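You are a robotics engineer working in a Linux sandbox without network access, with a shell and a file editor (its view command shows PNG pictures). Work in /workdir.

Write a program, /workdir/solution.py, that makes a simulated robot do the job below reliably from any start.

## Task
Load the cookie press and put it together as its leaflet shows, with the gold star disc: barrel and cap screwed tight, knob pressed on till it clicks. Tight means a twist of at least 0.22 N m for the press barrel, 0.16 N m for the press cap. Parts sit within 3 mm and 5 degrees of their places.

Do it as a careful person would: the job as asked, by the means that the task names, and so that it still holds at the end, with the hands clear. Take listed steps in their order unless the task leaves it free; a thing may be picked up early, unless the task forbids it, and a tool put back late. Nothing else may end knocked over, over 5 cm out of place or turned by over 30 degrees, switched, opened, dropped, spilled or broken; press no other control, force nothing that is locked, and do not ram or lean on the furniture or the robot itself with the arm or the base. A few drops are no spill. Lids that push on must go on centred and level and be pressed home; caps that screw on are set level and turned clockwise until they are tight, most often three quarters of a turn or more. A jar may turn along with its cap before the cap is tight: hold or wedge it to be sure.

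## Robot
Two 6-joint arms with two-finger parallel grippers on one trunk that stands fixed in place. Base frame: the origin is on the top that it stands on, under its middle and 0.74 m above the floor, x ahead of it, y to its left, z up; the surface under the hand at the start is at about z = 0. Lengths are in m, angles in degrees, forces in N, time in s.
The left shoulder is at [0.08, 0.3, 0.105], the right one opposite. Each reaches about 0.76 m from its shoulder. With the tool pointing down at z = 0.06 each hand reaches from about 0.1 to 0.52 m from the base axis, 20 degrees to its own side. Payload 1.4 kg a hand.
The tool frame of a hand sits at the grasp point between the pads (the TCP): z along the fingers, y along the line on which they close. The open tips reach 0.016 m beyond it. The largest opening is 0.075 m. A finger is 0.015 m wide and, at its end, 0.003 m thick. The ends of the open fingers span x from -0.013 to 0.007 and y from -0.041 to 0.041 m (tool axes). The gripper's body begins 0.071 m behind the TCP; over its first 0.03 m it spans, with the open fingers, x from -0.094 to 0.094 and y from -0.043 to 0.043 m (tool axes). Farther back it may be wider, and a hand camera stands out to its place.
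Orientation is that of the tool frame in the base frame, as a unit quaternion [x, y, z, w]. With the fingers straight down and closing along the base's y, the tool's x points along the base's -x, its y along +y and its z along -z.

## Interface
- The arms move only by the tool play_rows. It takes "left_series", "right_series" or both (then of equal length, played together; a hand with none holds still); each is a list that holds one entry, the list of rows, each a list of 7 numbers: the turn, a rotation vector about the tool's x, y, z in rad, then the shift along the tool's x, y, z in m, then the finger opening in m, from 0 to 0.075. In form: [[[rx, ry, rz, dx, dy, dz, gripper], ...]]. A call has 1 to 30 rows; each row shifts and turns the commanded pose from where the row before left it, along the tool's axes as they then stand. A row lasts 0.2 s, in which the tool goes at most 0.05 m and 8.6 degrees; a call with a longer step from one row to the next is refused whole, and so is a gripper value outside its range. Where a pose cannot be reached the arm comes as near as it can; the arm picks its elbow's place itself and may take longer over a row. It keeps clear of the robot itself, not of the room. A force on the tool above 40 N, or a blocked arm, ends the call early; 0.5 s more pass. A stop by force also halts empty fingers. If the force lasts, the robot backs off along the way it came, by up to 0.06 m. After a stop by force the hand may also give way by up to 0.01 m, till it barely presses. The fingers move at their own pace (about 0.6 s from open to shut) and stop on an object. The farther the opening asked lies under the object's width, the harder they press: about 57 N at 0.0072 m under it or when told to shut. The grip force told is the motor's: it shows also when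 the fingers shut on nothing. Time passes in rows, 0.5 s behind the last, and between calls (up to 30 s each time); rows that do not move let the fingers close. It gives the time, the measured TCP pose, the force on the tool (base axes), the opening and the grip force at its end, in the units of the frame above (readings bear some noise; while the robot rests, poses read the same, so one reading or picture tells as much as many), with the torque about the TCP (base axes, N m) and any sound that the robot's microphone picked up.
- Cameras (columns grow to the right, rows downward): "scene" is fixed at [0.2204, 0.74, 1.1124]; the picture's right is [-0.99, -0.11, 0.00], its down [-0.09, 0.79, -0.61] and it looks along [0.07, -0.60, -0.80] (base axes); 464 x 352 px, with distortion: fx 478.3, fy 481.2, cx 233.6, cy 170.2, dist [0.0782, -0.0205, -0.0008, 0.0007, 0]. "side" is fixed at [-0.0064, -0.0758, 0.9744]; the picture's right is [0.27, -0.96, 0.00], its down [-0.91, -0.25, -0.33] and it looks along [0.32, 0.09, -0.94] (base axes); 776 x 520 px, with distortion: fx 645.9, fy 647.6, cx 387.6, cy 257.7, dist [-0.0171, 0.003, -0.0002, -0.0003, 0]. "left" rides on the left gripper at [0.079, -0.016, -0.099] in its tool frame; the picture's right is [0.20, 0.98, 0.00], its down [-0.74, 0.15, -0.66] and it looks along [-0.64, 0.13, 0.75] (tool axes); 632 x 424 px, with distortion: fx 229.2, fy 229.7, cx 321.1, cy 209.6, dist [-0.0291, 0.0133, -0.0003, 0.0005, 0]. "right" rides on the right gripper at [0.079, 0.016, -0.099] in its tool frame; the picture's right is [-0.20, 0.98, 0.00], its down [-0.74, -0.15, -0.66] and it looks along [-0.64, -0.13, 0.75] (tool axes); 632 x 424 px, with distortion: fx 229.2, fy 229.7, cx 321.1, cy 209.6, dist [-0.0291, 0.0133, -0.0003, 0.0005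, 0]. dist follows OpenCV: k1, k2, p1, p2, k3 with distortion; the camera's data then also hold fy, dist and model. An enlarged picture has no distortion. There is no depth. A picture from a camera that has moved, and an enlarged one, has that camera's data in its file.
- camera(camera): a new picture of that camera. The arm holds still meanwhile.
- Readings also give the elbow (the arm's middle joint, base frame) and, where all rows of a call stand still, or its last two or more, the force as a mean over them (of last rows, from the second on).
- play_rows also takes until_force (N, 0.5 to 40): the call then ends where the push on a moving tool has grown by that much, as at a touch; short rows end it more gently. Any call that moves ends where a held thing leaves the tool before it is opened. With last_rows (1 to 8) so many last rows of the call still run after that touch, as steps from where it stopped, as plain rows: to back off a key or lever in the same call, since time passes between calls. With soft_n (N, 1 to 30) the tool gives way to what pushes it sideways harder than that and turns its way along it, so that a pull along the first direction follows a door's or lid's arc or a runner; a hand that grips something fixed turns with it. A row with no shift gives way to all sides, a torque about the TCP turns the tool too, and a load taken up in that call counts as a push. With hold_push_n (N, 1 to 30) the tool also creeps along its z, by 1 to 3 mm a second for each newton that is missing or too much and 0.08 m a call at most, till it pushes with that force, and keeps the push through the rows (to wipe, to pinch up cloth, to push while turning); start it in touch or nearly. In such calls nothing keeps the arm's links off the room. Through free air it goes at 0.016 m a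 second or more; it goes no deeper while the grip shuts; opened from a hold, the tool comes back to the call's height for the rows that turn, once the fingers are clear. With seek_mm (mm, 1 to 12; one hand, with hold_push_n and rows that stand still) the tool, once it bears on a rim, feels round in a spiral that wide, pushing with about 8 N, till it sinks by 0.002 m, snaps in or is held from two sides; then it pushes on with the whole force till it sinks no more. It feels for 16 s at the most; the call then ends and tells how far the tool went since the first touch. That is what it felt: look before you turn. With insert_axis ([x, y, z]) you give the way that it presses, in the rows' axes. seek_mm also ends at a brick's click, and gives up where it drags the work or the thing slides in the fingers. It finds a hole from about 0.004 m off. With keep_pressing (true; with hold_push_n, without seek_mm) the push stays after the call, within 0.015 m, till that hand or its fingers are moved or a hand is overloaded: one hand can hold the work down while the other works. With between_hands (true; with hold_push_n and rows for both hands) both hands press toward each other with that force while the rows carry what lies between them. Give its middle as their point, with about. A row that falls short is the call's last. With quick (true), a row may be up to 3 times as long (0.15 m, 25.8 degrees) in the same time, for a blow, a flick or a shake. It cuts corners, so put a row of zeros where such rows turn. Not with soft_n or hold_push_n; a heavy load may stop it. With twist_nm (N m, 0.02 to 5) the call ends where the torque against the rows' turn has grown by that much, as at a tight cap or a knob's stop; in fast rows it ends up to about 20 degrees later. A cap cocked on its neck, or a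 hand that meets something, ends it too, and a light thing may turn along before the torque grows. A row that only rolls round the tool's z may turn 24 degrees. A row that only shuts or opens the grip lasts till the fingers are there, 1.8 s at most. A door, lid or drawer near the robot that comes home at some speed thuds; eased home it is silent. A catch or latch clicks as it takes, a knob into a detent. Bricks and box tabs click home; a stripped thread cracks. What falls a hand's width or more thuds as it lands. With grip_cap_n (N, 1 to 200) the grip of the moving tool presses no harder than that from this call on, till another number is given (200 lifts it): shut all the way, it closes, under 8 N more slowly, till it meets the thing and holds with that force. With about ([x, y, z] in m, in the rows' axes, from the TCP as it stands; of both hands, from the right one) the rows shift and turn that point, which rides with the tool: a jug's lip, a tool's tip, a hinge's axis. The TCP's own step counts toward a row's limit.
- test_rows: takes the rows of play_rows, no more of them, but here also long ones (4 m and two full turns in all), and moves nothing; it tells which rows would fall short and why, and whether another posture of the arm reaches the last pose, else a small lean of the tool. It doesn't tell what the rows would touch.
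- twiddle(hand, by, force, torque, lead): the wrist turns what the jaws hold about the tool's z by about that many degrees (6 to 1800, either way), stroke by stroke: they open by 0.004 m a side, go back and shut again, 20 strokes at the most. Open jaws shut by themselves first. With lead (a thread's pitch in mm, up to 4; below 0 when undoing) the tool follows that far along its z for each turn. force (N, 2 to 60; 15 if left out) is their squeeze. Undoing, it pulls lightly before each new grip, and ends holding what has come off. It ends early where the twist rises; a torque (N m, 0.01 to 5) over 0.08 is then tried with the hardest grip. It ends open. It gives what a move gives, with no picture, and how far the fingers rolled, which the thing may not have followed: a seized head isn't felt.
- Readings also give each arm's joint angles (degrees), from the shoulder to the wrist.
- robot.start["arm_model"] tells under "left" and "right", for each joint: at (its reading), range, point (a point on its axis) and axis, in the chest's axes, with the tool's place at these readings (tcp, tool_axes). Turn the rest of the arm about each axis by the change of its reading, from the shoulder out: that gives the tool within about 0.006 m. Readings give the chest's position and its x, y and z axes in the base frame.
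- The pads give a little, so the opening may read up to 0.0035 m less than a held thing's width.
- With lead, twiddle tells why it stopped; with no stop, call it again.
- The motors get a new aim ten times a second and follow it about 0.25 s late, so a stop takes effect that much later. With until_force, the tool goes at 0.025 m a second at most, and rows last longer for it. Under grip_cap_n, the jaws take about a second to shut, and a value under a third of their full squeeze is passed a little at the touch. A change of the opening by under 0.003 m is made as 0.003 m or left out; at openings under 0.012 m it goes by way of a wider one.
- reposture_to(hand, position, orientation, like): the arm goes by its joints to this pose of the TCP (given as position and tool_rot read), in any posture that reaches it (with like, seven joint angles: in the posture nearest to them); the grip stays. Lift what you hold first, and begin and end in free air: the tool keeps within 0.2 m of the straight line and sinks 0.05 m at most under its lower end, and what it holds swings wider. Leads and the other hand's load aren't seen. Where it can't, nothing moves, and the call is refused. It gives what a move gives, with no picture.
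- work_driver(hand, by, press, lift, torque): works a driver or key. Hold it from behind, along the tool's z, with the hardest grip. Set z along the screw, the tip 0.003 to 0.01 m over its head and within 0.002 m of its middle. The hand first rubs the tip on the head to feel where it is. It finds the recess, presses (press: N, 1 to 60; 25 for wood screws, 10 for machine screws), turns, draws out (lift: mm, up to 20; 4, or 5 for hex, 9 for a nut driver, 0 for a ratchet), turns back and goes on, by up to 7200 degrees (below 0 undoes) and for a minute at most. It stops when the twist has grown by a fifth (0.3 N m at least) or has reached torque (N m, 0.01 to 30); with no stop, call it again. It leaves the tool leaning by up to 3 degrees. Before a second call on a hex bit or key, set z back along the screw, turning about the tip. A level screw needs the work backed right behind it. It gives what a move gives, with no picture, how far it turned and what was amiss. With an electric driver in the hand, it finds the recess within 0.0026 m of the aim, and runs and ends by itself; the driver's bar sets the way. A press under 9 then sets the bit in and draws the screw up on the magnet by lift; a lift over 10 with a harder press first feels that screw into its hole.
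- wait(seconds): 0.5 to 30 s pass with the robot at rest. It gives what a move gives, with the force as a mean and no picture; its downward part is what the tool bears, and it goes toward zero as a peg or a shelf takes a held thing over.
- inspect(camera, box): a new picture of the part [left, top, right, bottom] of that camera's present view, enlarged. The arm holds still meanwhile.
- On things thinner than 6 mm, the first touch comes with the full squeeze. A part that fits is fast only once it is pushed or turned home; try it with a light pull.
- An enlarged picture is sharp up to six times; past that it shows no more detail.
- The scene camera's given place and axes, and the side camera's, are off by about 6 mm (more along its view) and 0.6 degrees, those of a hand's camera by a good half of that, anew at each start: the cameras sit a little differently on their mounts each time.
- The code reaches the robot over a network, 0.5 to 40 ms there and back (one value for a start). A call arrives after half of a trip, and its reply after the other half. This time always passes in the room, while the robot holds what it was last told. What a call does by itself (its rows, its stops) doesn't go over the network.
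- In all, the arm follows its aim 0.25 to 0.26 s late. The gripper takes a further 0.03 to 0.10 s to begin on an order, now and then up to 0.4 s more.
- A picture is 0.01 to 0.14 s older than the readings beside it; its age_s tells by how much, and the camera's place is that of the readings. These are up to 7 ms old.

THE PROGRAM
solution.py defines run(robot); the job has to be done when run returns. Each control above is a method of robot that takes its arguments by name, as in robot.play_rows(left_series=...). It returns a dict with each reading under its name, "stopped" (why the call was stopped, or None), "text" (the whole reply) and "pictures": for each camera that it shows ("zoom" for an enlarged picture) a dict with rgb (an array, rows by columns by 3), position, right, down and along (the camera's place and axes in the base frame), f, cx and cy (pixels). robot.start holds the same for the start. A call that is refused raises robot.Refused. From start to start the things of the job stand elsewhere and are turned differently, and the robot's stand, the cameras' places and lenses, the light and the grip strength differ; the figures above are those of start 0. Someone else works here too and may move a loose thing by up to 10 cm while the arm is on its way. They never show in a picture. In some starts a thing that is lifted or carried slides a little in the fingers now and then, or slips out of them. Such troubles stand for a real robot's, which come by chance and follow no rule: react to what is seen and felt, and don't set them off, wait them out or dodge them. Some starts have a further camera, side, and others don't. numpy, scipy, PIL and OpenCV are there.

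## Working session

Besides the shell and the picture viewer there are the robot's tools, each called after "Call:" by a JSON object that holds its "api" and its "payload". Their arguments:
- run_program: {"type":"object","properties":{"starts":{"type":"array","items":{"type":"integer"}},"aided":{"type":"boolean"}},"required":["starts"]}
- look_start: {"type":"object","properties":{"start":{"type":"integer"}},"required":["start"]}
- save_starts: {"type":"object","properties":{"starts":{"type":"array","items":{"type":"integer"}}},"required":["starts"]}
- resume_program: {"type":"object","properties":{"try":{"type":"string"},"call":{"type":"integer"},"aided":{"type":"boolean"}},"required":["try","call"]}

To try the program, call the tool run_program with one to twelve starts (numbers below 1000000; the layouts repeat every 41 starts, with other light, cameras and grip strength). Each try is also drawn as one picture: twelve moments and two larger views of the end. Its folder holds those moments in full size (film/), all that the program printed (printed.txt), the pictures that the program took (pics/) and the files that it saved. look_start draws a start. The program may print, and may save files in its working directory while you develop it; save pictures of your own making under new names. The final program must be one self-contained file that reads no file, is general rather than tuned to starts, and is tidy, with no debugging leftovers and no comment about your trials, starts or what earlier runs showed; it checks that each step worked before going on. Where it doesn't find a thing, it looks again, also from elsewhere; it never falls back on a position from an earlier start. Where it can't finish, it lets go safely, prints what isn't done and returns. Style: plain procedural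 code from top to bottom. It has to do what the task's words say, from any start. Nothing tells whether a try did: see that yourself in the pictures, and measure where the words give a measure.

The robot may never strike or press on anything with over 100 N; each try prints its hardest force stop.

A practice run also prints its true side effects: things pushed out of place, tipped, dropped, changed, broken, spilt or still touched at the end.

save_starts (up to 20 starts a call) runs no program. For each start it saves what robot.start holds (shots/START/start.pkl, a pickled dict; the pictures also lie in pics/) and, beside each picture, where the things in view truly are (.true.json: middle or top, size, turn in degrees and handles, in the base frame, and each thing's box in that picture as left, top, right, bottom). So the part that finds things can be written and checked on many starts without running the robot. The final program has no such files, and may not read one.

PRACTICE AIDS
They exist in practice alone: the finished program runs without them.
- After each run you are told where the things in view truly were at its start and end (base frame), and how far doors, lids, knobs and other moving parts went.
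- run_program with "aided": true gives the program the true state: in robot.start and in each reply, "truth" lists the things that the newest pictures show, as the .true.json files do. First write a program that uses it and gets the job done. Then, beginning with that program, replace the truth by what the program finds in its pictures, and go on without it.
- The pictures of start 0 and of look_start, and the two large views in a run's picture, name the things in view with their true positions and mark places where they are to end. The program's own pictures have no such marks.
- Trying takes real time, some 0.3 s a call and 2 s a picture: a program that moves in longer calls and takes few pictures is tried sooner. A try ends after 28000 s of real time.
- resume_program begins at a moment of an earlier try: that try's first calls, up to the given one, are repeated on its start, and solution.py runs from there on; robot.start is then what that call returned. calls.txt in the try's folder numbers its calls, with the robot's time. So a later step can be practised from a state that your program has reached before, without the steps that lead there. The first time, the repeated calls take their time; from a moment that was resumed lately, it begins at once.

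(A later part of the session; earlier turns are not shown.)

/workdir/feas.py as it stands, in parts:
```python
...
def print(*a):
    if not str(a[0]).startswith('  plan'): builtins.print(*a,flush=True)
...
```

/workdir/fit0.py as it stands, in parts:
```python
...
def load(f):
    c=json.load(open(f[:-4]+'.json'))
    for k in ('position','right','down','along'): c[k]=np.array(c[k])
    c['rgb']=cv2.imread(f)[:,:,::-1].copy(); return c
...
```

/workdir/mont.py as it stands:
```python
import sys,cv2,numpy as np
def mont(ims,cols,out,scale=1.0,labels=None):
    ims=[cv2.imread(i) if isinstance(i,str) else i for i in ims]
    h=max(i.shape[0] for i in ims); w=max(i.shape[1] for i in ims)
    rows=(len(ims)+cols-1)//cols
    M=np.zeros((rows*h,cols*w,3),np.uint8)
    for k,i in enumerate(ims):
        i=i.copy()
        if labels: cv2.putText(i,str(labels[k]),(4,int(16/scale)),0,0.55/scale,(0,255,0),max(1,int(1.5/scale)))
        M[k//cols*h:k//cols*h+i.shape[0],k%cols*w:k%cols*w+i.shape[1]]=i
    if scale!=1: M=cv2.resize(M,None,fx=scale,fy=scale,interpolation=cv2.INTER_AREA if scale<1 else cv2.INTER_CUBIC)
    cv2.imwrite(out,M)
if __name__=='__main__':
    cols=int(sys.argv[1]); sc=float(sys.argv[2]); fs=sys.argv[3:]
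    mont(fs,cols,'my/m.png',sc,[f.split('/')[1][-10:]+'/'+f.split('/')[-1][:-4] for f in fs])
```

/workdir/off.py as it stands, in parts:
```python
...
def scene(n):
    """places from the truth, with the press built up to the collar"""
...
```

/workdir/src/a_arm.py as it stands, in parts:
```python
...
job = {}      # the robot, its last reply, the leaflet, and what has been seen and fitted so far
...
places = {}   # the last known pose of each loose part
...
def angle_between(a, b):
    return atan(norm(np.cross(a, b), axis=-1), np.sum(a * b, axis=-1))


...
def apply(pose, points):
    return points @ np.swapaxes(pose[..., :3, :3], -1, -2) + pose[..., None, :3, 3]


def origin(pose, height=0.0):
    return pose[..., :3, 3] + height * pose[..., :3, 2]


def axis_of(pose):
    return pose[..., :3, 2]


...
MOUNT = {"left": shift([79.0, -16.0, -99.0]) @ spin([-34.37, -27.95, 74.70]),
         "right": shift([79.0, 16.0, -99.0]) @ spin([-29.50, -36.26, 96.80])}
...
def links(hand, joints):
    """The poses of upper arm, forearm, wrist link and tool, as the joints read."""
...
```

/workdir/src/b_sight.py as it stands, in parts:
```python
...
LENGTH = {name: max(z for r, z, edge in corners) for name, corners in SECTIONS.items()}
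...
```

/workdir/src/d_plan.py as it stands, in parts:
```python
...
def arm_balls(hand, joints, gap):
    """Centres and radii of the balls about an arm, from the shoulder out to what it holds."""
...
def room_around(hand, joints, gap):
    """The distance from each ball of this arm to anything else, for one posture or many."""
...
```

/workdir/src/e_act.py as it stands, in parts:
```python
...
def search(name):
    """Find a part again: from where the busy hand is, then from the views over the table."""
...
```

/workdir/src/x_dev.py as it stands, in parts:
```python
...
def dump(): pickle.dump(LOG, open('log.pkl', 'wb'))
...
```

```bash
cd /workdir && cat > t27.py <<'E'
from off import *
scene(3); places.clear(); job['boards']=[]; job['leaflet']=None
out,ql=pickle.load(open('runs/038_start3/body.pkl','rb'))
import collections
print(collections.Counter(re.sub(r'[\d.]+','',re.sub(r'.*?\(row \d+: ','',t).split(';')[0]) for q,g,t in out))
OK=[];BAD=[]
for qs,g,t in out:
    m=re.search(r'\(row (\d+): the arm would meet',t)
    if m: k=int(m.group(1)); BAD.append((qs[k],g*1000)); OK+=[(q,g*1000) for q in qs[max(k-4,1):k]]
    elif 'every row' in t: OK+=[(q,g*1000) for q in qs[[15,20,24,27,30]]]
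pickle.dump((OK,BAD),open('my/body.pk','wb'))
def cl(q,g):
    C,R=arm_balls('right',q,g); rm=room_around('right',q,g); rm=np.where(abs(rm-(C[:,2]-R))<1e-6,999,rm); return rm.min(),rm.argmin()
b=np.array([cl(*x) for x in BAD]); o=np.array([cl(*x) for x in OK])
print(len(BAD),len(OK)); print('bad',np.percentile(b[:,0],[0,10,25,50,75,90,100])); print('ok',np.percentile(o[:,0],[0,1,5,10,25,50]))
for (q,g),c in list(zip(BAD,b))[:400]:
    if c[0]>5:
        U,F,W,T=links('right',q); print(q.round(),'tcp',origin(T).round(),'cam',origin(T@MOUNT['right']).round(),'wrist',origin(W,74).round(),'j4',origin(W).round(),c.round())
E
python3 t27.py | head -90
```

```text
Counter({'every row is in reach': 510, "the arm would meet the robot's body": 177, 'the arm would meet the other arm': 13})
190 3310
bad [-77.43 -40.89 -24.52  -9.94   4.61  16.92  45.48]
ok [-70.72 -38.73 -17.79  -7.43  14.88  47.23]
[ 65.  26. 104.  76. -56.  -0.] tcp [ 39. -17.  98.] cam [ 88. -84. 194.] wrist [197.  -1. 162.] j4 [211.  29. 228.] [10. 26.]
[ 92. -20. 145.  55.   0. -86.] tcp [ 101. -137.   21.] cam [ 178. -157.  121.] wrist [  55. -136.  187.] j4 [  55. -137.  261.] [22. 11.]
[ 78.  24. 103.   2. -20. -36.] tcp [138. 219.  71.] cam [178.  98.  65.] wrist [146. 108. 202.] j4 [134.  52. 249.] [45. 27.]
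[ 75. -36. 138.  75.  -7. -73.] tcp [ 111. -192.   81.] cam [ 179. -256.  168.] wrist [  91. -184.  251.] j4 [  90. -188.  325.] [12. 36.]
[ 59. -38. 142.  69.  -6.  75.] tcp [  74. -158.   78.] cam [   5. -139.  184.] wrist [ 122. -197.  238.] j4 [ 117. -205.  312.] [11. 51.]
[-69. -24. 135.  70.  -8. -69.] tcp [  92. -438.   70.] cam [   2. -428.  160.] wrist [ 116. -449.  240.] j4 [ 117. -451.  314.] [23. 36.]
[ 85.  12. 100.  62.  -2.  10.] tcp [70.  4. 83.] cam [ 38. -78. 176.] wrist [ 88.  30. 253.] j4 [ 87.  23. 326.] [25. 24.]
[ 89.   5. 116.  66.  11. -17.] tcp [110. -90.  64.] cam [  97. -156.  173.] wrist [ 66. -26. 218.] j4 [ 66. -16. 291.] [11.  8.]
[ 33. -31. 138.  77.  15. -43.] tcp [ 170. -313.   92.] cam [ 129. -358.  204.] wrist [ 169. -228.  242.] j4 [ 174. -225.  316.] [ 8. 36.]
[-16. -37. 143.  65.  -6. -61.] tcp [ 177. -355.   60.] cam [  95. -406.  144.] wrist [ 179. -333.  231.] j4 [ 169. -330.  304.] [ 8. 24.]
[-82. -30. 144.  65.   1.  73.] tcp [ 117. -425.   50.] cam [ 197. -401.  147.] wrist [  80. -437.  218.] j4 [  79. -434.  292.] [13. 50.]
[77. 51. 47. 65. -9. 81.] tcp [111. 238.  69.] cam [ 42. 226. 175.] wrist [169. 186. 222.] j4 [165. 166. 293.] [ 6. 25.]
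[ 78. -26. 143.  65.   3. -78.] tcp [ 139. -183.   48.] cam [ 200. -225.  153.] wrist [  92. -155.  211.] j4 [  92. -152.  285.] [19. 37.]
[ 88.  13. 100.  66.   0. -48.] tcp [102.   1.  81.] cam [148. -66. 179.] wrist [ 69.  29. 247.] j4 [ 69.  28. 321.] [ 7. 18.]
[-100.    0.  142.   74.  -42.   20.] tcp [ 168. -397.   86.] cam [ 132. -395.  209.] wrist [  29. -474.  153.] j4 [  21. -517.  213.] [20. 22.]
[-99. -19. 150.  55. -31.  39.] tcp [ 151. -419.   40.] cam [ 160. -381.  161.] wrist [  36. -449.  165.] j4 [  35. -456.  238.] [20. 22.]
[-32. -34. 145.  64.   3.  62.] tcp [ 181. -342.   49.] cam [ 198. -255.  141.] wrist [ 171. -369.  219.] j4 [ 165. -366.  292.] [ 5. 50.]
[ 24. -13. 140.  66. -19.  37.] tcp [ 124. -186.   53.] cam [  90. -173.  176.] wrist [ 219. -229.  190.] j4 [ 235. -222.  261.] [17. 50.]
[ 70.  47.  63.  42. -66. -78.] tcp [120. 254.  90.] cam [228. 198.  50.] wrist [232. 169. 188.] j4 [220. 137. 254.] [ 9. 41.]
[-115.  -34.  139.   77.   -8.   66.] tcp [  76. -413.   85.] cam [ 139. -429.  194.] wrist [   8. -409.  243.] j4 [   7. -412.  317.] [ 8. 51.]
[ 89. -10. 132.  38.  18.  40.] tcp [ 89. -37.  48.] cam [  -3. -109.  100.] wrist [ 63. -62. 216.] j4 [ 62. -87. 285.] [21. 10.]
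[ 85.   0. 123.  62.  -9. -95.] tcp [ 98. -65.  39.] cam [192. -74. 125.] wrist [ 83. -51. 210.] j4 [ 83. -43. 284.] [ 9. 16.]
[ 52. -29. 141.  69. -23. -94.] tcp [ 127. -177.   55.] cam [ 209. -254.  116.] wrist [ 146. -190.  225.] j4 [ 147. -189.  299.] [21. 24.]
[-87.  -6. 136.  69. -14.  26.] tcp [ 123. -406.   50.] cam [ 145. -377.  173.] wrist [  69. -495.  187.] j4 [  70. -518.  258.] [25. 25.]
[ 81. -13. 137.  13. -18. -21.] tcp [74. 28. 72.] cam [ 98. -97.  85.] wrist [ 97. -56. 220.] j4 [  89. -106.  274.] [ 6. 38.]
[ 77.  48.  55.  72. -17.  80.] tcp [ 77. 189.  69.] cam [ 29. 190. 187.] wrist [165. 163. 214.] j4 [163. 156. 288.] [18. 33.]
[100. -13. 145.  68.  31. -44.] tcp [ 156. -198.   66.] cam [ 147. -226.  190.] wrist [  32. -146.  173.] j4 [  27. -121.  243.] [ 6. 11.]
[ 89.  17. 107.  18.  17.  24.] tcp [102. 149.  57.] cam [26. 50. 80.] wrist [ 70.  80. 211.] j4 [ 69.  35. 269.] [ 6. 25.]
[-51. -23. 146.  65. -33. -84.] tcp [ 173. -356.   30.] cam [  70. -416.   75.] wrist [ 150. -412.  191.] j4 [ 157. -421.  264.] [ 5. 36.]
[ 82. -28. 137.  66.   4.  60.] tcp [  56. -154.   70.] cam [ -32. -173.  161.] wrist [  82. -149.  240.] j4 [  81. -155.  314.] [17. 50.]
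[ 90.  18. 101.  62.  19. -53.] tcp [145.  15.  69.] cam [163. -43. 181.] wrist [ 58.  44. 214.] j4 [ 58.  46. 288.] [11.  8.]
[ 25. -20. 148.  59.   9. -45.] tcp [ 177. -310.   25.] cam [ 140. -358.  137.] wrist [ 197. -236.  179.] j4 [ 205. -233.  253.] [ 5. 36.]
[-117.  -15.  133.   79.  -26.  -95.] tcp [  33. -429.   63.] cam [ -74. -384.  117.] wrist [ -19. -456.  225.] j4 [ -29. -476.  295.] [13. 36.]
[ 80.   6. 119.  28.  22.  45.] tcp [154.  56.  50.] cam [45.  3. 89.] wrist [114.  12. 212.] j4 [108. -21. 277.] [11. 25.]
[ 89.  21. 111.  75.  25. -19.] tcp [145. -99.  54.] cam [ 113. -127.  174.] wrist [ 64.   5. 164.] j4 [ 64.  38. 230.] [16.  7.]
[ 65.  14. 116.  75. -60. -95.] tcp [ 48. -41.  69.] cam [ 154. -110.   55.] wrist [179. -49. 180.] j4 [193. -20. 247.] [45. 41.]
[ 73.  -6. 146. -19. -48.  -2.] tcp [39. 55. 87.] cam [ 70. -65.  57.] wrist [134. -52. 182.] j4 [ 116. -113.  219.] [23. 36.]
[  4. -14. 155.  69. -56.  57.] tcp [ 116. -138.  102.] cam [ 153. -175.  219.] wrist [ 180. -292.  144.] j4 [ 217. -289.  208.] [ 9. 12.]
[ 82.  22. 108.  80.  -2. -21.] tcp [  95. -114.   50.] cam [ 111. -135.  175.] wrist [103.   6. 174.] j4 [108.  43. 238.] [29. 39.]
[-24. -29. 156.  60.  53. -57.] tcp [  72. -475.   94.] cam [  51. -418.  206.] wrist [ 164. -346.  161.] j4 [ 172. -350.  235.] [13. 12.]
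[ 84.  10. 110.  53.   3.  16.] tcp [85. -5. 49.] cam [ 35. -83. 136.] wrist [ 91.  16. 220.] j4 [ 90.   7. 293.] [28. 24.]
[ 108.  -32.  155.   48.   41. -108.] tcp [ 145. -106.   78.] cam [ 145. -118.  205.] wrist [  21. -177.  173.] j4 [  24. -188.  246.] [17. 11.]
[-77. -31. 139.  72. -13. -83.] tcp [  84. -430.   68.] cam [ -16. -425.  147.] wrist [  90. -433.  240.] j4 [  90. -432.  314.] [21. 24.]
[ 88.  -4. 131.  73.  14. -35.] tcp [ 128. -181.   65.] cam [ 135. -216.  187.] wrist [ 67. -93. 199.] j4 [ 68. -68. 269.] [21. 25.]
[ 82. -20. 140.  59.   4.  63.] tcp [  56. -141.   39.] cam [ -31. -152.  132.] wrist [  85. -127.  208.] j4 [  85. -129.  282.] [33. 50.]
```

```bash
cd /workdir && cat > t28.py <<'E'
from off import *
from scipy.optimize import minimize
scene(3)
OK,BAD=pickle.load(open('my/body.pk','rb'))
for q in ([81,27,87,30,-7,-7],[80,22,99,16,-8,-6],[80,38,69,47,-13,-27],[83,26,88,30,0,4],[83,34,73,44,4,13],[78,25,96,19,-15,-16],[35,-35,135,41,2,5]): BAD.append((np.array(q,float),57))
Q=np.array([q for q,g in BAD+OK]); y=np.r_[np.ones(len(BAD)),np.zeros(len(OK))]
U,F,W,T=links('right',Q)
# simple features: distance of a few points on the hand to a few lines
def segd(P,A,B):
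    d=B-A; t=np.clip(((P-A)*d).sum(-1)/(d*d).sum(-1),0,1); return norm(P-A-t[...,None]*d,axis=-1)
def model(p):
    x0,z0=p[:2]
    pts=np.stack([apply(T,np.array([[p[2],0,p[3]]]))[:,0],apply(T,np.array([[p[4],0,p[5]]]))[:,0],apply(T,np.array([[p[6],16,p[7]]]))[:,0],apply(W,np.array([[p[8],0,74]]))[:,0],apply(T,np.array([[p[9],0,p[10]]]))[:,0]],1)
    rail=segd(pts,np.array([x0,-300,z0]),np.array([x0,300,z0]))-p[11]
    base=np.minimum(*[segd(pts,np.array([p[12],s*300,0]),np.array([p[12],s*300,p[13]])) for s in (1,-1)])-p[14]
    pole=segd(pts,np.array([p[15],0,0]),np.array([p[15],0,500]))-p[16]
    up=segd(pts,origin(U)[:,None],origin(U,264)[:,None])-p[17]
    return np.stack([rail,base,pole,up],-1)-np.r_[0,p[18:22]][:,None]
p0=np.array([60,105,-44,-110,-10,-20,70,-100,-30,-70,-60,60,60,105,85,-50,90,80,-20,-10,0,-10.])
def loss(p,s):
    d=model(p).reshape(len(Q),-1).min(1); return (np.logaddexp(0,np.where(y>0,d,-d)/s)*np.where(y>0,4,1)).sum()+(((p-p0)/60)**2).sum()
p=p0
for s in (8,4): p=minimize(loss,p,args=(s,),method='Powell',options=dict(maxfev=5000)).x
print(p.round()); D=model(p); d=D.reshape(len(Q),-1).min(1)
print('bad',np.percentile(d[y>0],[0,25,50,75,90,97,100]),'ok',np.percentile(d[y==0],[0,1,3,5,10]))
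import collections
print(collections.Counter(np.unravel_index(k,(5,4)) for k in D.reshape(len(Q),-1).argmin(1)[y>0].tolist()))
print(d[y>0][-7:])
E
time python3 t28.py
```

```text
[  77.  110.  -24.  -40.  -50.  -35.   89. -119.  -28.  -31.  -72.    7.   46.  101.  128.  -56.   99.  101.    3.  -45.  -23.   18.]
bad [-39.25 -10.49  -5.09   0.64   6.46  16.19  66.93] ok [-28.18 -12.49  -6.53  -2.71   3.63]
Counter({(np.int64(4), np.int64(1)): 41, (np.int64(4), np.int64(3)): 25, (np.int64(4), np.int64(0)): 25, (np.int64(2), np.int64(3)): 24, (np.int64(1), np.int64(1)): 22, (np.int64(2), np.int64(1)): 16, (np.int64(3), np.int64(2)): 14, (np.int64(2), np.int64(2)): 7, (np.int64(4), np.int64(2)): 5, (np.int64(0), np.int64(0)): 5, (np.int64(1), np.int64(0)): 4, (np.int64(0), np.int64(1)): 3, (np.int64(1), np.int64(2)): 3, (np.int64(0), np.int64(3)): 2, (np.int64(1), np.int64(3)): 1})
[ -7.95   2.02 -24.77  -5.71  -7.64  -1.2   39.44]
real	1m14.502s
user	1m10.695s
sys	0m3.787s
```

```bash
cd /workdir && cat > t29.py <<'E'
from off import *
scene(3)
OK,BAD=pickle.load(open('my/body.pk','rb'))
for q in ([81,27,87,30,-7,-7],[80,22,99,16,-8,-6],[80,38,69,47,-13,-27],[83,26,88,30,0,4],[83,34,73,44,4,13],[78,25,96,19,-15,-16],[35,-35,135,41,2,5]): BAD.append((np.array(q,float),57))
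Q=np.array([q for q,g in BAD+OK]); G=np.array([g for q,g in BAD+OK]); y=np.r_[np.ones(len(BAD)),np.zeros(len(OK))]>0
U,F,W,T=links('right',Q)
def segd(P,A,B):
    d=B-A; t=np.clip(((P-A)*d).sum(-1)/(d*d).sum(-1),0,1); return norm(P-A-t[...,None]*d,axis=-1)
# candidate points on the tool (grid), on the wrist link
grid=np.array([(x,yy,z) for x in range(-110,121,15) for yy in (-40,-20,0,20,40) for z in range(-170,21,15)],float)
P=np.concatenate([apply(T,grid),apply(W,np.array([(x,0,z) for x in range(-90,31,15) for z in (0,37,74)],float))],1)
lab=[('T',*g) for g in grid]+[('W',x,0,z) for x in range(-90,31,15) for z in (0,37,74)]
obs={}
for x0 in (40,60,80):
  for z0 in (65,105): obs['rail%d,%d'%(x0,z0)]=segd(P,np.array([x0,-300,z0]),np.array([x0,300,z0]))
for z1 in (40,70,105): obs['base%d'%z1]=np.minimum(*[segd(P,np.array([60,s*300,0]),np.array([60,s*300,z1])) for s in (1,-1)])
for x0 in (-50,0): obs['pole%d'%x0]=segd(P,np.array([x0,0,0]),np.array([x0,0,500]))
obs['upper']=segd(P,origin(U)[:,None],origin(U,264)[:,None])
left=np.ones(len(Q),bool)&y
for it in range(14):
    best=(0,)
    for k,D in obs.items():
        th=np.percentile(D[~y],0.15,axis=0); n=(D[left]<th).sum(0); j=n.argmax()
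        if n[j]>best[0]: best=(n[j],k,j,th[j])
    if best[0]==0: break
    print(best[0],best[1],lab[best[2]],round(best[3])); left&=~(obs[best[1]][:,best[2]]<best[3])
print(left.sum(),left[len(BAD)-7:len(BAD)])
E
time python3 t29.py
```

```text
20 upper ('T', np.float64(-20.0), np.float64(-40.0), np.float64(-65.0)) 79
17 upper ('T', np.float64(-20.0), np.float64(20.0), np.float64(-50.0)) 91
16 upper ('T', np.float64(100.0), np.float64(20.0), np.float64(-125.0)) 45
12 pole-50 ('T', np.float64(-35.0), np.float64(0.0), np.float64(-125.0)) 92
10 base105 ('T', np.float64(-80.0), np.float64(0.0), np.float64(-50.0)) 115
9 base105 ('T', np.float64(100.0), np.float64(20.0), np.float64(-95.0)) 64
7 rail40,105 ('T', np.float64(-35.0), np.float64(40.0), np.float64(-110.0)) 28
7 rail60,105 ('T', np.float64(-65.0), np.float64(20.0), np.float64(-65.0)) 12
7 base40 ('T', np.float64(-5.0), np.float64(40.0), np.float64(-20.0)) 99
7 pole0 ('T', np.float64(-95.0), np.float64(-40.0), np.float64(-80.0)) 26
6 pole0 ('T', np.float64(-5.0), np.float64(20.0), np.float64(-20.0)) 59
5 rail40,65 ('T', np.float64(-20.0), np.float64(40.0), np.float64(-35.0)) 25
5 base105 ('T', np.float64(-95.0), np.float64(-40.0), np.float64(-35.0)) 88
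5 base105 ('T', np.float64(-20.0), np.float64(-20.0), np.float64(-20.0)) 96
64 [False  True False  True  True  True  True]
real	0m11.499s
user	0m10.551s
sys	0m0.880s
```

```bash
cd /workdir && python3 - <<'E'
import pickle,numpy as np
for n in range(31):
    s=pickle.load(open(f'shots/{n}/start.pkl','rb')); p=s['pictures']
    print(n,np.round(p['side']['position'],2) if 'side' in p else None,np.round(p['scene']['position'],2),s['chest position'],end=' | ' if n%2==0 else '\n')
E
```

```text
0 [-0.01 -0.08  0.97] [0.22 0.74 1.11] [-0.0001, -0.0, 0.105] | 1 [ 0.24 -0.86  0.69] [-0.31  0.6   0.98] [0.0001, 0.0, 0.1052]
2 [-0.23  0.7   1.06] [-0.18 -0.73  1.06] [-0.0, -0.0, 0.1051] | 3 [ 0.69 -0.24  0.85] [-0.28  0.63  1.07] [-0.0002, 0.0, 0.1049]
4 [0.61 0.71 1.15] [-0.25  0.62  1.15] [-0.0, 0.0, 0.105] | 5 [0.29 0.58 0.78] [-0.34  0.61  1.01] [0.0001, 0.0001, 0.1048]
6 [0.49 0.57 0.78] [-0.31 -0.62  1.02] [0.0001, 0.0, 0.105] | 7 [-0.32 -0.65  0.69] [-0.71 -1.1   1.14] [0.0001, 0.0, 0.105]
8 [-0.41 -1.11  1.19] [-0.25  0.63  1.1 ] [0.0001, -0.0001, 0.1049] | 9 [-0.07  0.52  0.8 ] [-0.47 -0.81  0.81] [-0.0, 0.0, 0.105]
10 [ 0.07 -0.01  1.03] [-0.12 -0.62  0.72] [0.0001, 0.0, 0.105] | 11 [-0.73 -1.13  1.06] [ 0.45 -0.56  0.89] [-0.0002, 0.0001, 0.1049]
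12 [ 0.23 -1.08  0.77] [-0.1   0.49  0.72] [0.0001, 0.0001, 0.1049] | 13 [-0.38 -0.8   1.4 ] [ 0.38 -1.04  1.4 ] [0.0001, -0.0002, 0.1049]
14 [ 0.2  -0.88  0.77] [-0.19  0.48  0.77] [0.0001, 0.0, 0.105] | 15 [-0.72 -0.95  0.94] [-0.3   0.58  1.06] [-0.0001, 0.0001, 0.1049]
16 [-0.27  0.48  0.64] [-0.37 -1.3   0.98] [0.0002, 0.0001, 0.1049] | 17 [0.06 0.17 0.98] [ 0.21 -0.83  0.6 ] [0.0, 0.0002, 0.105]
18 [-0.34 -0.68  0.93] [ 0.34 -1.38  0.93] [0.0, -0.0001, 0.105] | 19 [ 0.46 -0.86  1.09] [-0.13  0.37  0.83] [-0.0001, -0.0001, 0.1051]
20 [-0.39  0.57  1.11] [-0.81 -1.04  1.05] [-0.0002, -0.0, 0.1051] | 21 [-0.15 -0.41  0.78] [-0.32  0.61  1.02] [0.0, 0.0001, 0.105]
22 [0.01 0.15 1.01] [-0.41 -0.87  1.41] [0.0001, -0.0, 0.105] | 23 [0.49 0.44 0.87] [-0.39  0.53  1.18] [-0.0, 0.0001, 0.1051]
24 [0.38 0.6  0.74] [-0.23  0.7   0.98] [-0.0001, -0.0001, 0.105] | 25 [0.02 0.12 1.04] [-0.17 -0.57  0.79] [-0.0001, 0.0001, 0.1049]
26 [-0.54 -1.24  1.6 ] [ 0.72 -0.26  0.83] [-0.0, -0.0, 0.105] | 27 [-0.99 -1.4   1.19] [-0.26 -0.58  0.59] [-0.0, -0.0001, 0.1048]
28 [0.68 0.26 0.92] [-0.19  0.41  0.77] [0.0, 0.0001, 0.105] | 29 [-0.08  0.48  0.82] [-0.3  -0.76  1.07] [0.0, 0.0001, 0.105]
30 [-0.12  0.66  0.63] [-0.43 -0.79  0.81] [0.0001, 0.0002, 0.105] | 
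```

View /workdir/runs/037_start11/film.png

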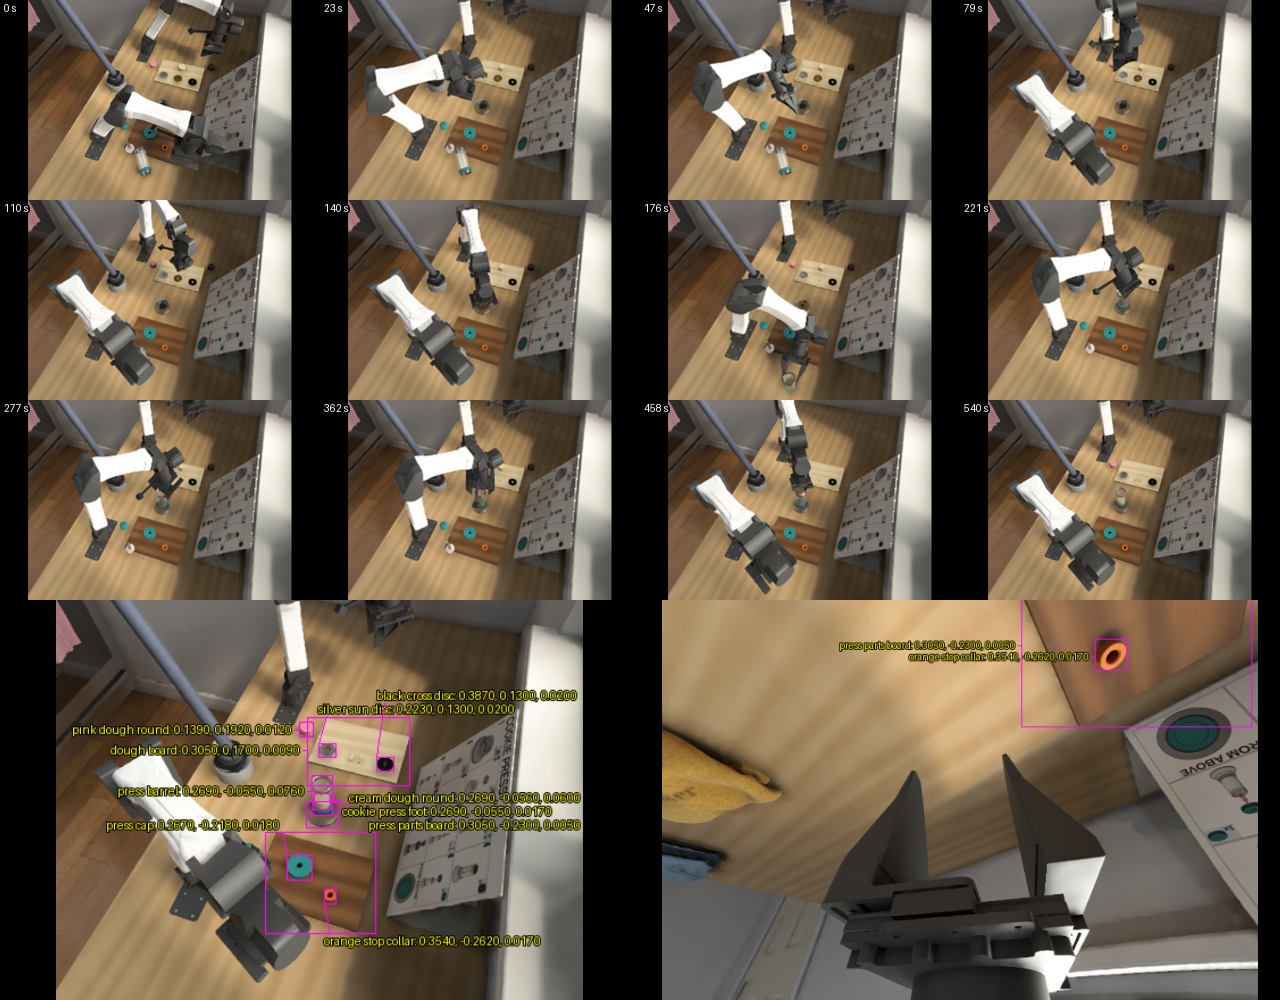

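```bash
cd /workdir && cat > t30.py <<'E'
from off import *
from scipy.optimize import minimize
import collections
scene(3)
OK,BAD=pickle.load(open('my/body.pk','rb'))
for q in ([81,27,87,30,-7,-7],[80,22,99,16,-8,-6],[80,38,69,47,-13,-27],[83,26,88,30,0,4],[83,34,73,44,4,13],[78,25,96,19,-15,-16],[35,-35,135,41,2,5]): BAD.append((np.array(q,float),57))
Q=np.array([q for q,g in BAD+OK]); G=np.array([g for q,g in BAD+OK]); y=np.r_[np.ones(len(BAD)),np.zeros(len(OK))]>0
import off
off.true_links=lambda h,j,e=None: links(h,j)
C=np.zeros((len(Q),54,3))
for g in set(G): C[G==g],R=arm_balls('right',Q[G==g],g)
U,F,W,T=links('right',Q)
C,R=C[:,5:],R[5:]; grp=np.array([0]*4+[1]*3+[2]*2+[3]*2+[4]*9+[5]+([6]*7+[7]*7)*2); GN='fore wrist body stalk palm cam tip gusset'.split()
def segd(P,A,B):
    d=B-A; t=np.clip(((P-A)*d).sum(-1)/(d*d).sum(-1),0,1); return norm(P-A-t[...,None]*d,axis=-1)
UP=segd(C,origin(U)[:,None],origin(U,200)[:,None]); UP[:,:4]=999
Cm=C.copy(); Cm[...,1]=abs(Cm[...,1])-300; Cm[...,0]-=60
def box(P,lo,hi):
    o=np.maximum(lo-P,P-hi); return norm(np.maximum(o,0),axis=-1)+np.minimum(o.max(-1),0)
def model(p):
    plate=box(Cm,np.array([-36,-100,-50]),np.array([p[0],100,p[1]]))-p[2]
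    hous=np.hypot(np.hypot(Cm[...,0]-p[3],Cm[...,1]),np.maximum(Cm[...,2]-p[4],0))-p[5]
    pole=np.hypot(C[...,0]-p[6],C[...,1])-p[7]
    pb=np.hypot(np.hypot(C[...,0]-p[8],C[...,1]),np.maximum(C[...,2]-p[9],0))-p[10]
    return np.stack([plate,hous,pole,pb,UP-p[11]],-1)-(R+np.r_[p[12:19],0][grp])[:,None]
p0=np.array([36,20,20, 0,70,50, -50,50, -30,50,60, 45, 0,0,0,0,0,0,0.])
def loss(p,s):
    d=model(p).reshape(len(Q),-1).min(1); return (np.logaddexp(0,np.where(y,d,-d)/s)*np.where(y,4,1)).sum()+(((p-p0)/30)**2).sum()
p=p0
for s in (6,3): p=minimize(loss,p,args=(s,),method='L-BFGS-B',options=dict(maxfun=700,eps=0.5)).x
print(p.round()); D=model(p); d=D.reshape(len(Q),-1).min(1)
print('bad',np.percentile(d[y],[0,25,50,75,90,97,100]),'ok',np.percentile(d[~y],[0,1,3,5,10]))
ON='plate hous pole pb up'.split()
w=[(GN[grp[k//5]],ON[k%5]) for k in D.reshape(len(Q),-1).argmin(1)]
print(collections.Counter(a for a,b in zip(w,y) if b)); print(d[y][-7:],w[len(BAD)-7:len(BAD)])
for i in np.argsort(-d*y)[:12]: print(Q[i].round(),origin(T[i]).round(),w[i],d[i].round())
E
time python3 t30.py
```

```text
[ 32.  53.   7.   1. 113.  64. -55.  42. -11.  77.  50.  40. -40. -28. -15.  -6.   3. -22.   4.]
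bad [-32.29 -12.58  -6.29   0.45   4.03   8.98  71.97] ok [-21.73 -10.    -4.21  -1.02   5.6 ]
Counter({('tip', 'plate'): 32, ('gusset', 'hous'): 28, ('cam', 'hous'): 26, ('palm', 'hous'): 17, ('tip', 'hous'): 12, ('gusset', 'pb'): 12, ('cam', 'up'): 11, ('gusset', 'plate'): 9, ('palm', 'pb'): 8, ('wrist', 'pole'): 8, ('palm', 'pole'): 7, ('fore', 'pole'): 6, ('tip', 'pb'): 6, ('cam', 'pole'): 5, ('cam', 'pb'): 4, ('wrist', 'pb'): 2, ('stalk', 'hous'): 2, ('wrist', 'hous'): 1, ('palm', 'plate'): 1})
[-2.39 -4.02 -7.26 -1.72 -1.18 -4.92 45.27] [('tip', 'plate'), ('tip', 'plate'), ('tip', 'plate'), ('tip', 'plate'), ('tip', 'plate'), ('tip', 'plate'), ('cam', 'hous')]
[86. 44. 35. 80. 34. 52.] [161. 186. 173.] ('tip', 'hous') 72.0
[ 35. -35. 135.  41.   2.   5.] [ 256. -165.  123.] ('cam', 'hous') 45.0
[84. 44. 37. 73. 12. -5.] [148. 194. 159.] ('tip', 'hous') 35.0
[86. 15. 89. 74. 31. 66.] [137.  25. 122.] ('cam', 'pole') 17.0
[ 86.  -3. 115.  25.  18.  52.] [110. 100. 138.] ('cam', 'pole') 12.0
[  86.   46.   46.   75.   18. -103.] [188. 206. 130.] ('gusset', 'hous') 9.0
[ 88.  13. 100.  66.   0. -48.] [102.   1.  81.] ('gusset', 'pb') 9.0
[ 53. -59. 156.  35.  13.  18.] [ 198. -159.   84.] ('stalk', 'hous') 7.0
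[ 52. -29. 141.  69. -23. -94.] [ 127. -177.   55.] ('tip', 'plate') 7.0
[ 18. -29. 142.  66.  -2. -58.] [ 184. -294.   54.] ('gusset', 'hous') 6.0
[102.  30. 100.  43.  65. -88.] [143. 117. 120.] ('fore', 'pole') 6.0
[101.  21. 109. -13.  45. -10.] [ 92. 200. 118.] ('tip', 'hous') 6.0
real	0m38.454s
user	0m35.114s
sys	0m3.327s
```

```bash
cd /workdir && cat feas.py; python3 - <<'E'
from off import *
POSE={**pickle.load(open('my/pose_a.pk','rb')),**pickle.load(open('my/pose_b.pk','rb'))}
for name in ('barrel','knob','plunger','brown dough','cream dough','pink dough','cap','collar','gold disc','foot'):
    print(name,' '.join('%d:(%.0f,%.0f|%.0f)'%(n,*(origin(POSE[n,name][0],LENGTH[name]/2)[:2]),angle_between(axis_of(POSE[n,name][0]),Z)) for n in range(31) if (n,name) in POSE))
E
```

```text
from off import *
import builtins
def print(*a):
    if not str(a[0]).startswith('  plan'): builtins.print(*a,flush=True)
def full(n):
    scene(n); T=TRUTH[n]; foot=places['foot']; job['stack']={'foot':0}; places.clear()
    for k in LOOKS:
        t=T.get(TN[k])
        if t is None: continue
        P=shift(tmid(n,k))@spin(Z,t['yaw'])
        if k=='barrel': P=P@spin(Y,92)
        places[k]=P@shift(-LENGTH[k]/2*Z)
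        if k in ('plunger','knob') or 'dough' in k: places[k]=shift(max(0,-lowest_point(k,places[k]))*Z)@places[k]
    places['foot']=foot
def solve(name):
    """simulate the chain of regrasps"""
    log=[]
    for _ in range(4):
        if plan_fitting(name): return log+['fit']
        for upright, leans in ((True, ALL_LEANS), (False, SIDEWAYS_LEANS)):
            goals,costs=table_goals(name,places[name],upright); st=[shift(2*Z)@goals,shift(STAND_OFF*Z)@goals]
            plan=plan_grasp(name,st,costs,leans)
            if plan: break
        else: return log+['NONE']
        hand,pose,grasp=plan; keep=places.pop(name)
        goals, costs = map(np.concatenate, zip(*(table_goals(name, pose, u) for u in (True, False))))
        tools=[shift(h*Z)@goals@grasp for h in (STAND_OFF,2)]
        c=costs+posture_costs(hand,[*tools,tools[1]@shift(-STAND_OFF*Z)],opening_for(name))+6*tools[1][:,2,1]**2
        places[name]=goals[c.argmin()]; log.append((hand[0],round(atan(grasp[0,2],-grasp[2,2])),origin(places[name]).round().astype(int)[:2].tolist(),round(axis_of(places[name])[2],1)))
    return log+['LOOP']
if __name__=='__main__':
  for n in range(int(sys.argv[1]),int(sys.argv[2])):
    for flip in (0,180):
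        full(n); t=time.time()
        if 'barrel' not in places: continue
        m=origin(places['barrel'],52.5); places['barrel']=shift(m)@spin(Z,flip)@shift(-m)@places['barrel']
        print(n,flip,m.round(),axis_of(places['barrel']).round(1),solve('barrel'),'%.1fs'%(time.time()-t))
barrel 0:(430,-223|92) 1:(219,-487|92) 3:(461,-190|90) 5:(419,-356|85) 7:(421,-360|92) 9:(170,-227|98) 13:(410,-50|92) 16:(405,-204|92) 19:(426,-206|85) 25:(418,-344|93) 30:(130,-77|94)
knob 0:(243,-83|4) 1:(438,-374|3) 3:(169,-150|180) 5:(141,-200|94) 9:(350,-340|4) 13:(172,-186|4) 16:(133,-357|1) 19:(175,-225|62) 23:(158,-347|1) 25:(282,-45|1) 30:(333,-292|1)
plunger 0:(496,-294|0) 1:(504,-269|21) 3:(276,5|0) 5:(409,-115|17) 7:(132,-168|18) 9:(230,-107|0) 13:(348,-322|0) 16:(406,-295|20) 19:(366,-438|0) 23:(383,-505|0) 25:(515,-377|0) 30:(222,-129|0)
brown dough 0:(489,266|28) 1:(416,9|0) 3:(459,277|0) 5:(402,21|0) 7:(148,190|1) 9:(178,150|1) 13:(323,109|21) 16:(341,176|0) 19:(243,145|1) 23:(122,90|27) 25:(237,221|21) 30:(463,301|1)
cream dough 0:(387,240|0) 1:(312,161|0) 3:(361,252|0) 5:(300,204|0) 7:(248,150|0) 9:(325,211|3) 13:(358,236|0) 16:(254,158|1) 19:(320,109|0) 23:(210,63|0) 25:(360,161|1) 30:(304,259|1)
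pink dough 0:(456,-54|0) 1:(318,230|0) 3:(196,135|0) 5:(438,274|0) 7:(346,153|1) 9:(342,299|0) 13:(455,320|25) 16:(295,-147|0) 19:(411,180|1) 23:(392,98|25) 25:(492,214|21) 30:(221,263|0)
cap 0:(344,-158|0) 1:(331,-245|2) 3:(351,-146|0) 5:(300,-194|2) 7:(250,-243|1) 9:(333,-204|2) 13:(336,-147|0) 16:(251,-244|0) 19:(341,-298|1) 23:(249,-345|0) 25:(313,-230|1) 30:(312,-166|1)
collar 0:(314,-225|1) 1:(394,-273|0) 3:(315,-229|2) 5:(300,-279|1) 7:(250,-329|0) 9:(301,-280|0) 13:(324,-230|1) 16:(250,-331|0) 19:(302,-379|0) 23:(260,-414|0) 25:(309,-313|1) 30:(299,-231|1)
gold disc 0:(357,179|2) 1:(357,81|2) 3:(368,171|1) 5:(305,123|1) 7:(264,75|1) 9:(325,131|2) 13:(344,171|1) 16:(256,80|1) 19:(324,27|1) 23:(258,-19|2) 25:(357,81|2) 30:(305,179|0)
foot 0:(350,-5|0) 1:(312,-77|0) 3:(387,32|1) 5:(317,-41|0) 7:(246,-67|1) 9:(285,-7|0) 13:(375,27|1) 16:(221,-41|0) 19:(258,-112|1) 23:(265,-173|0) 25:(396,-63|1) 30:(281,12|1)
```

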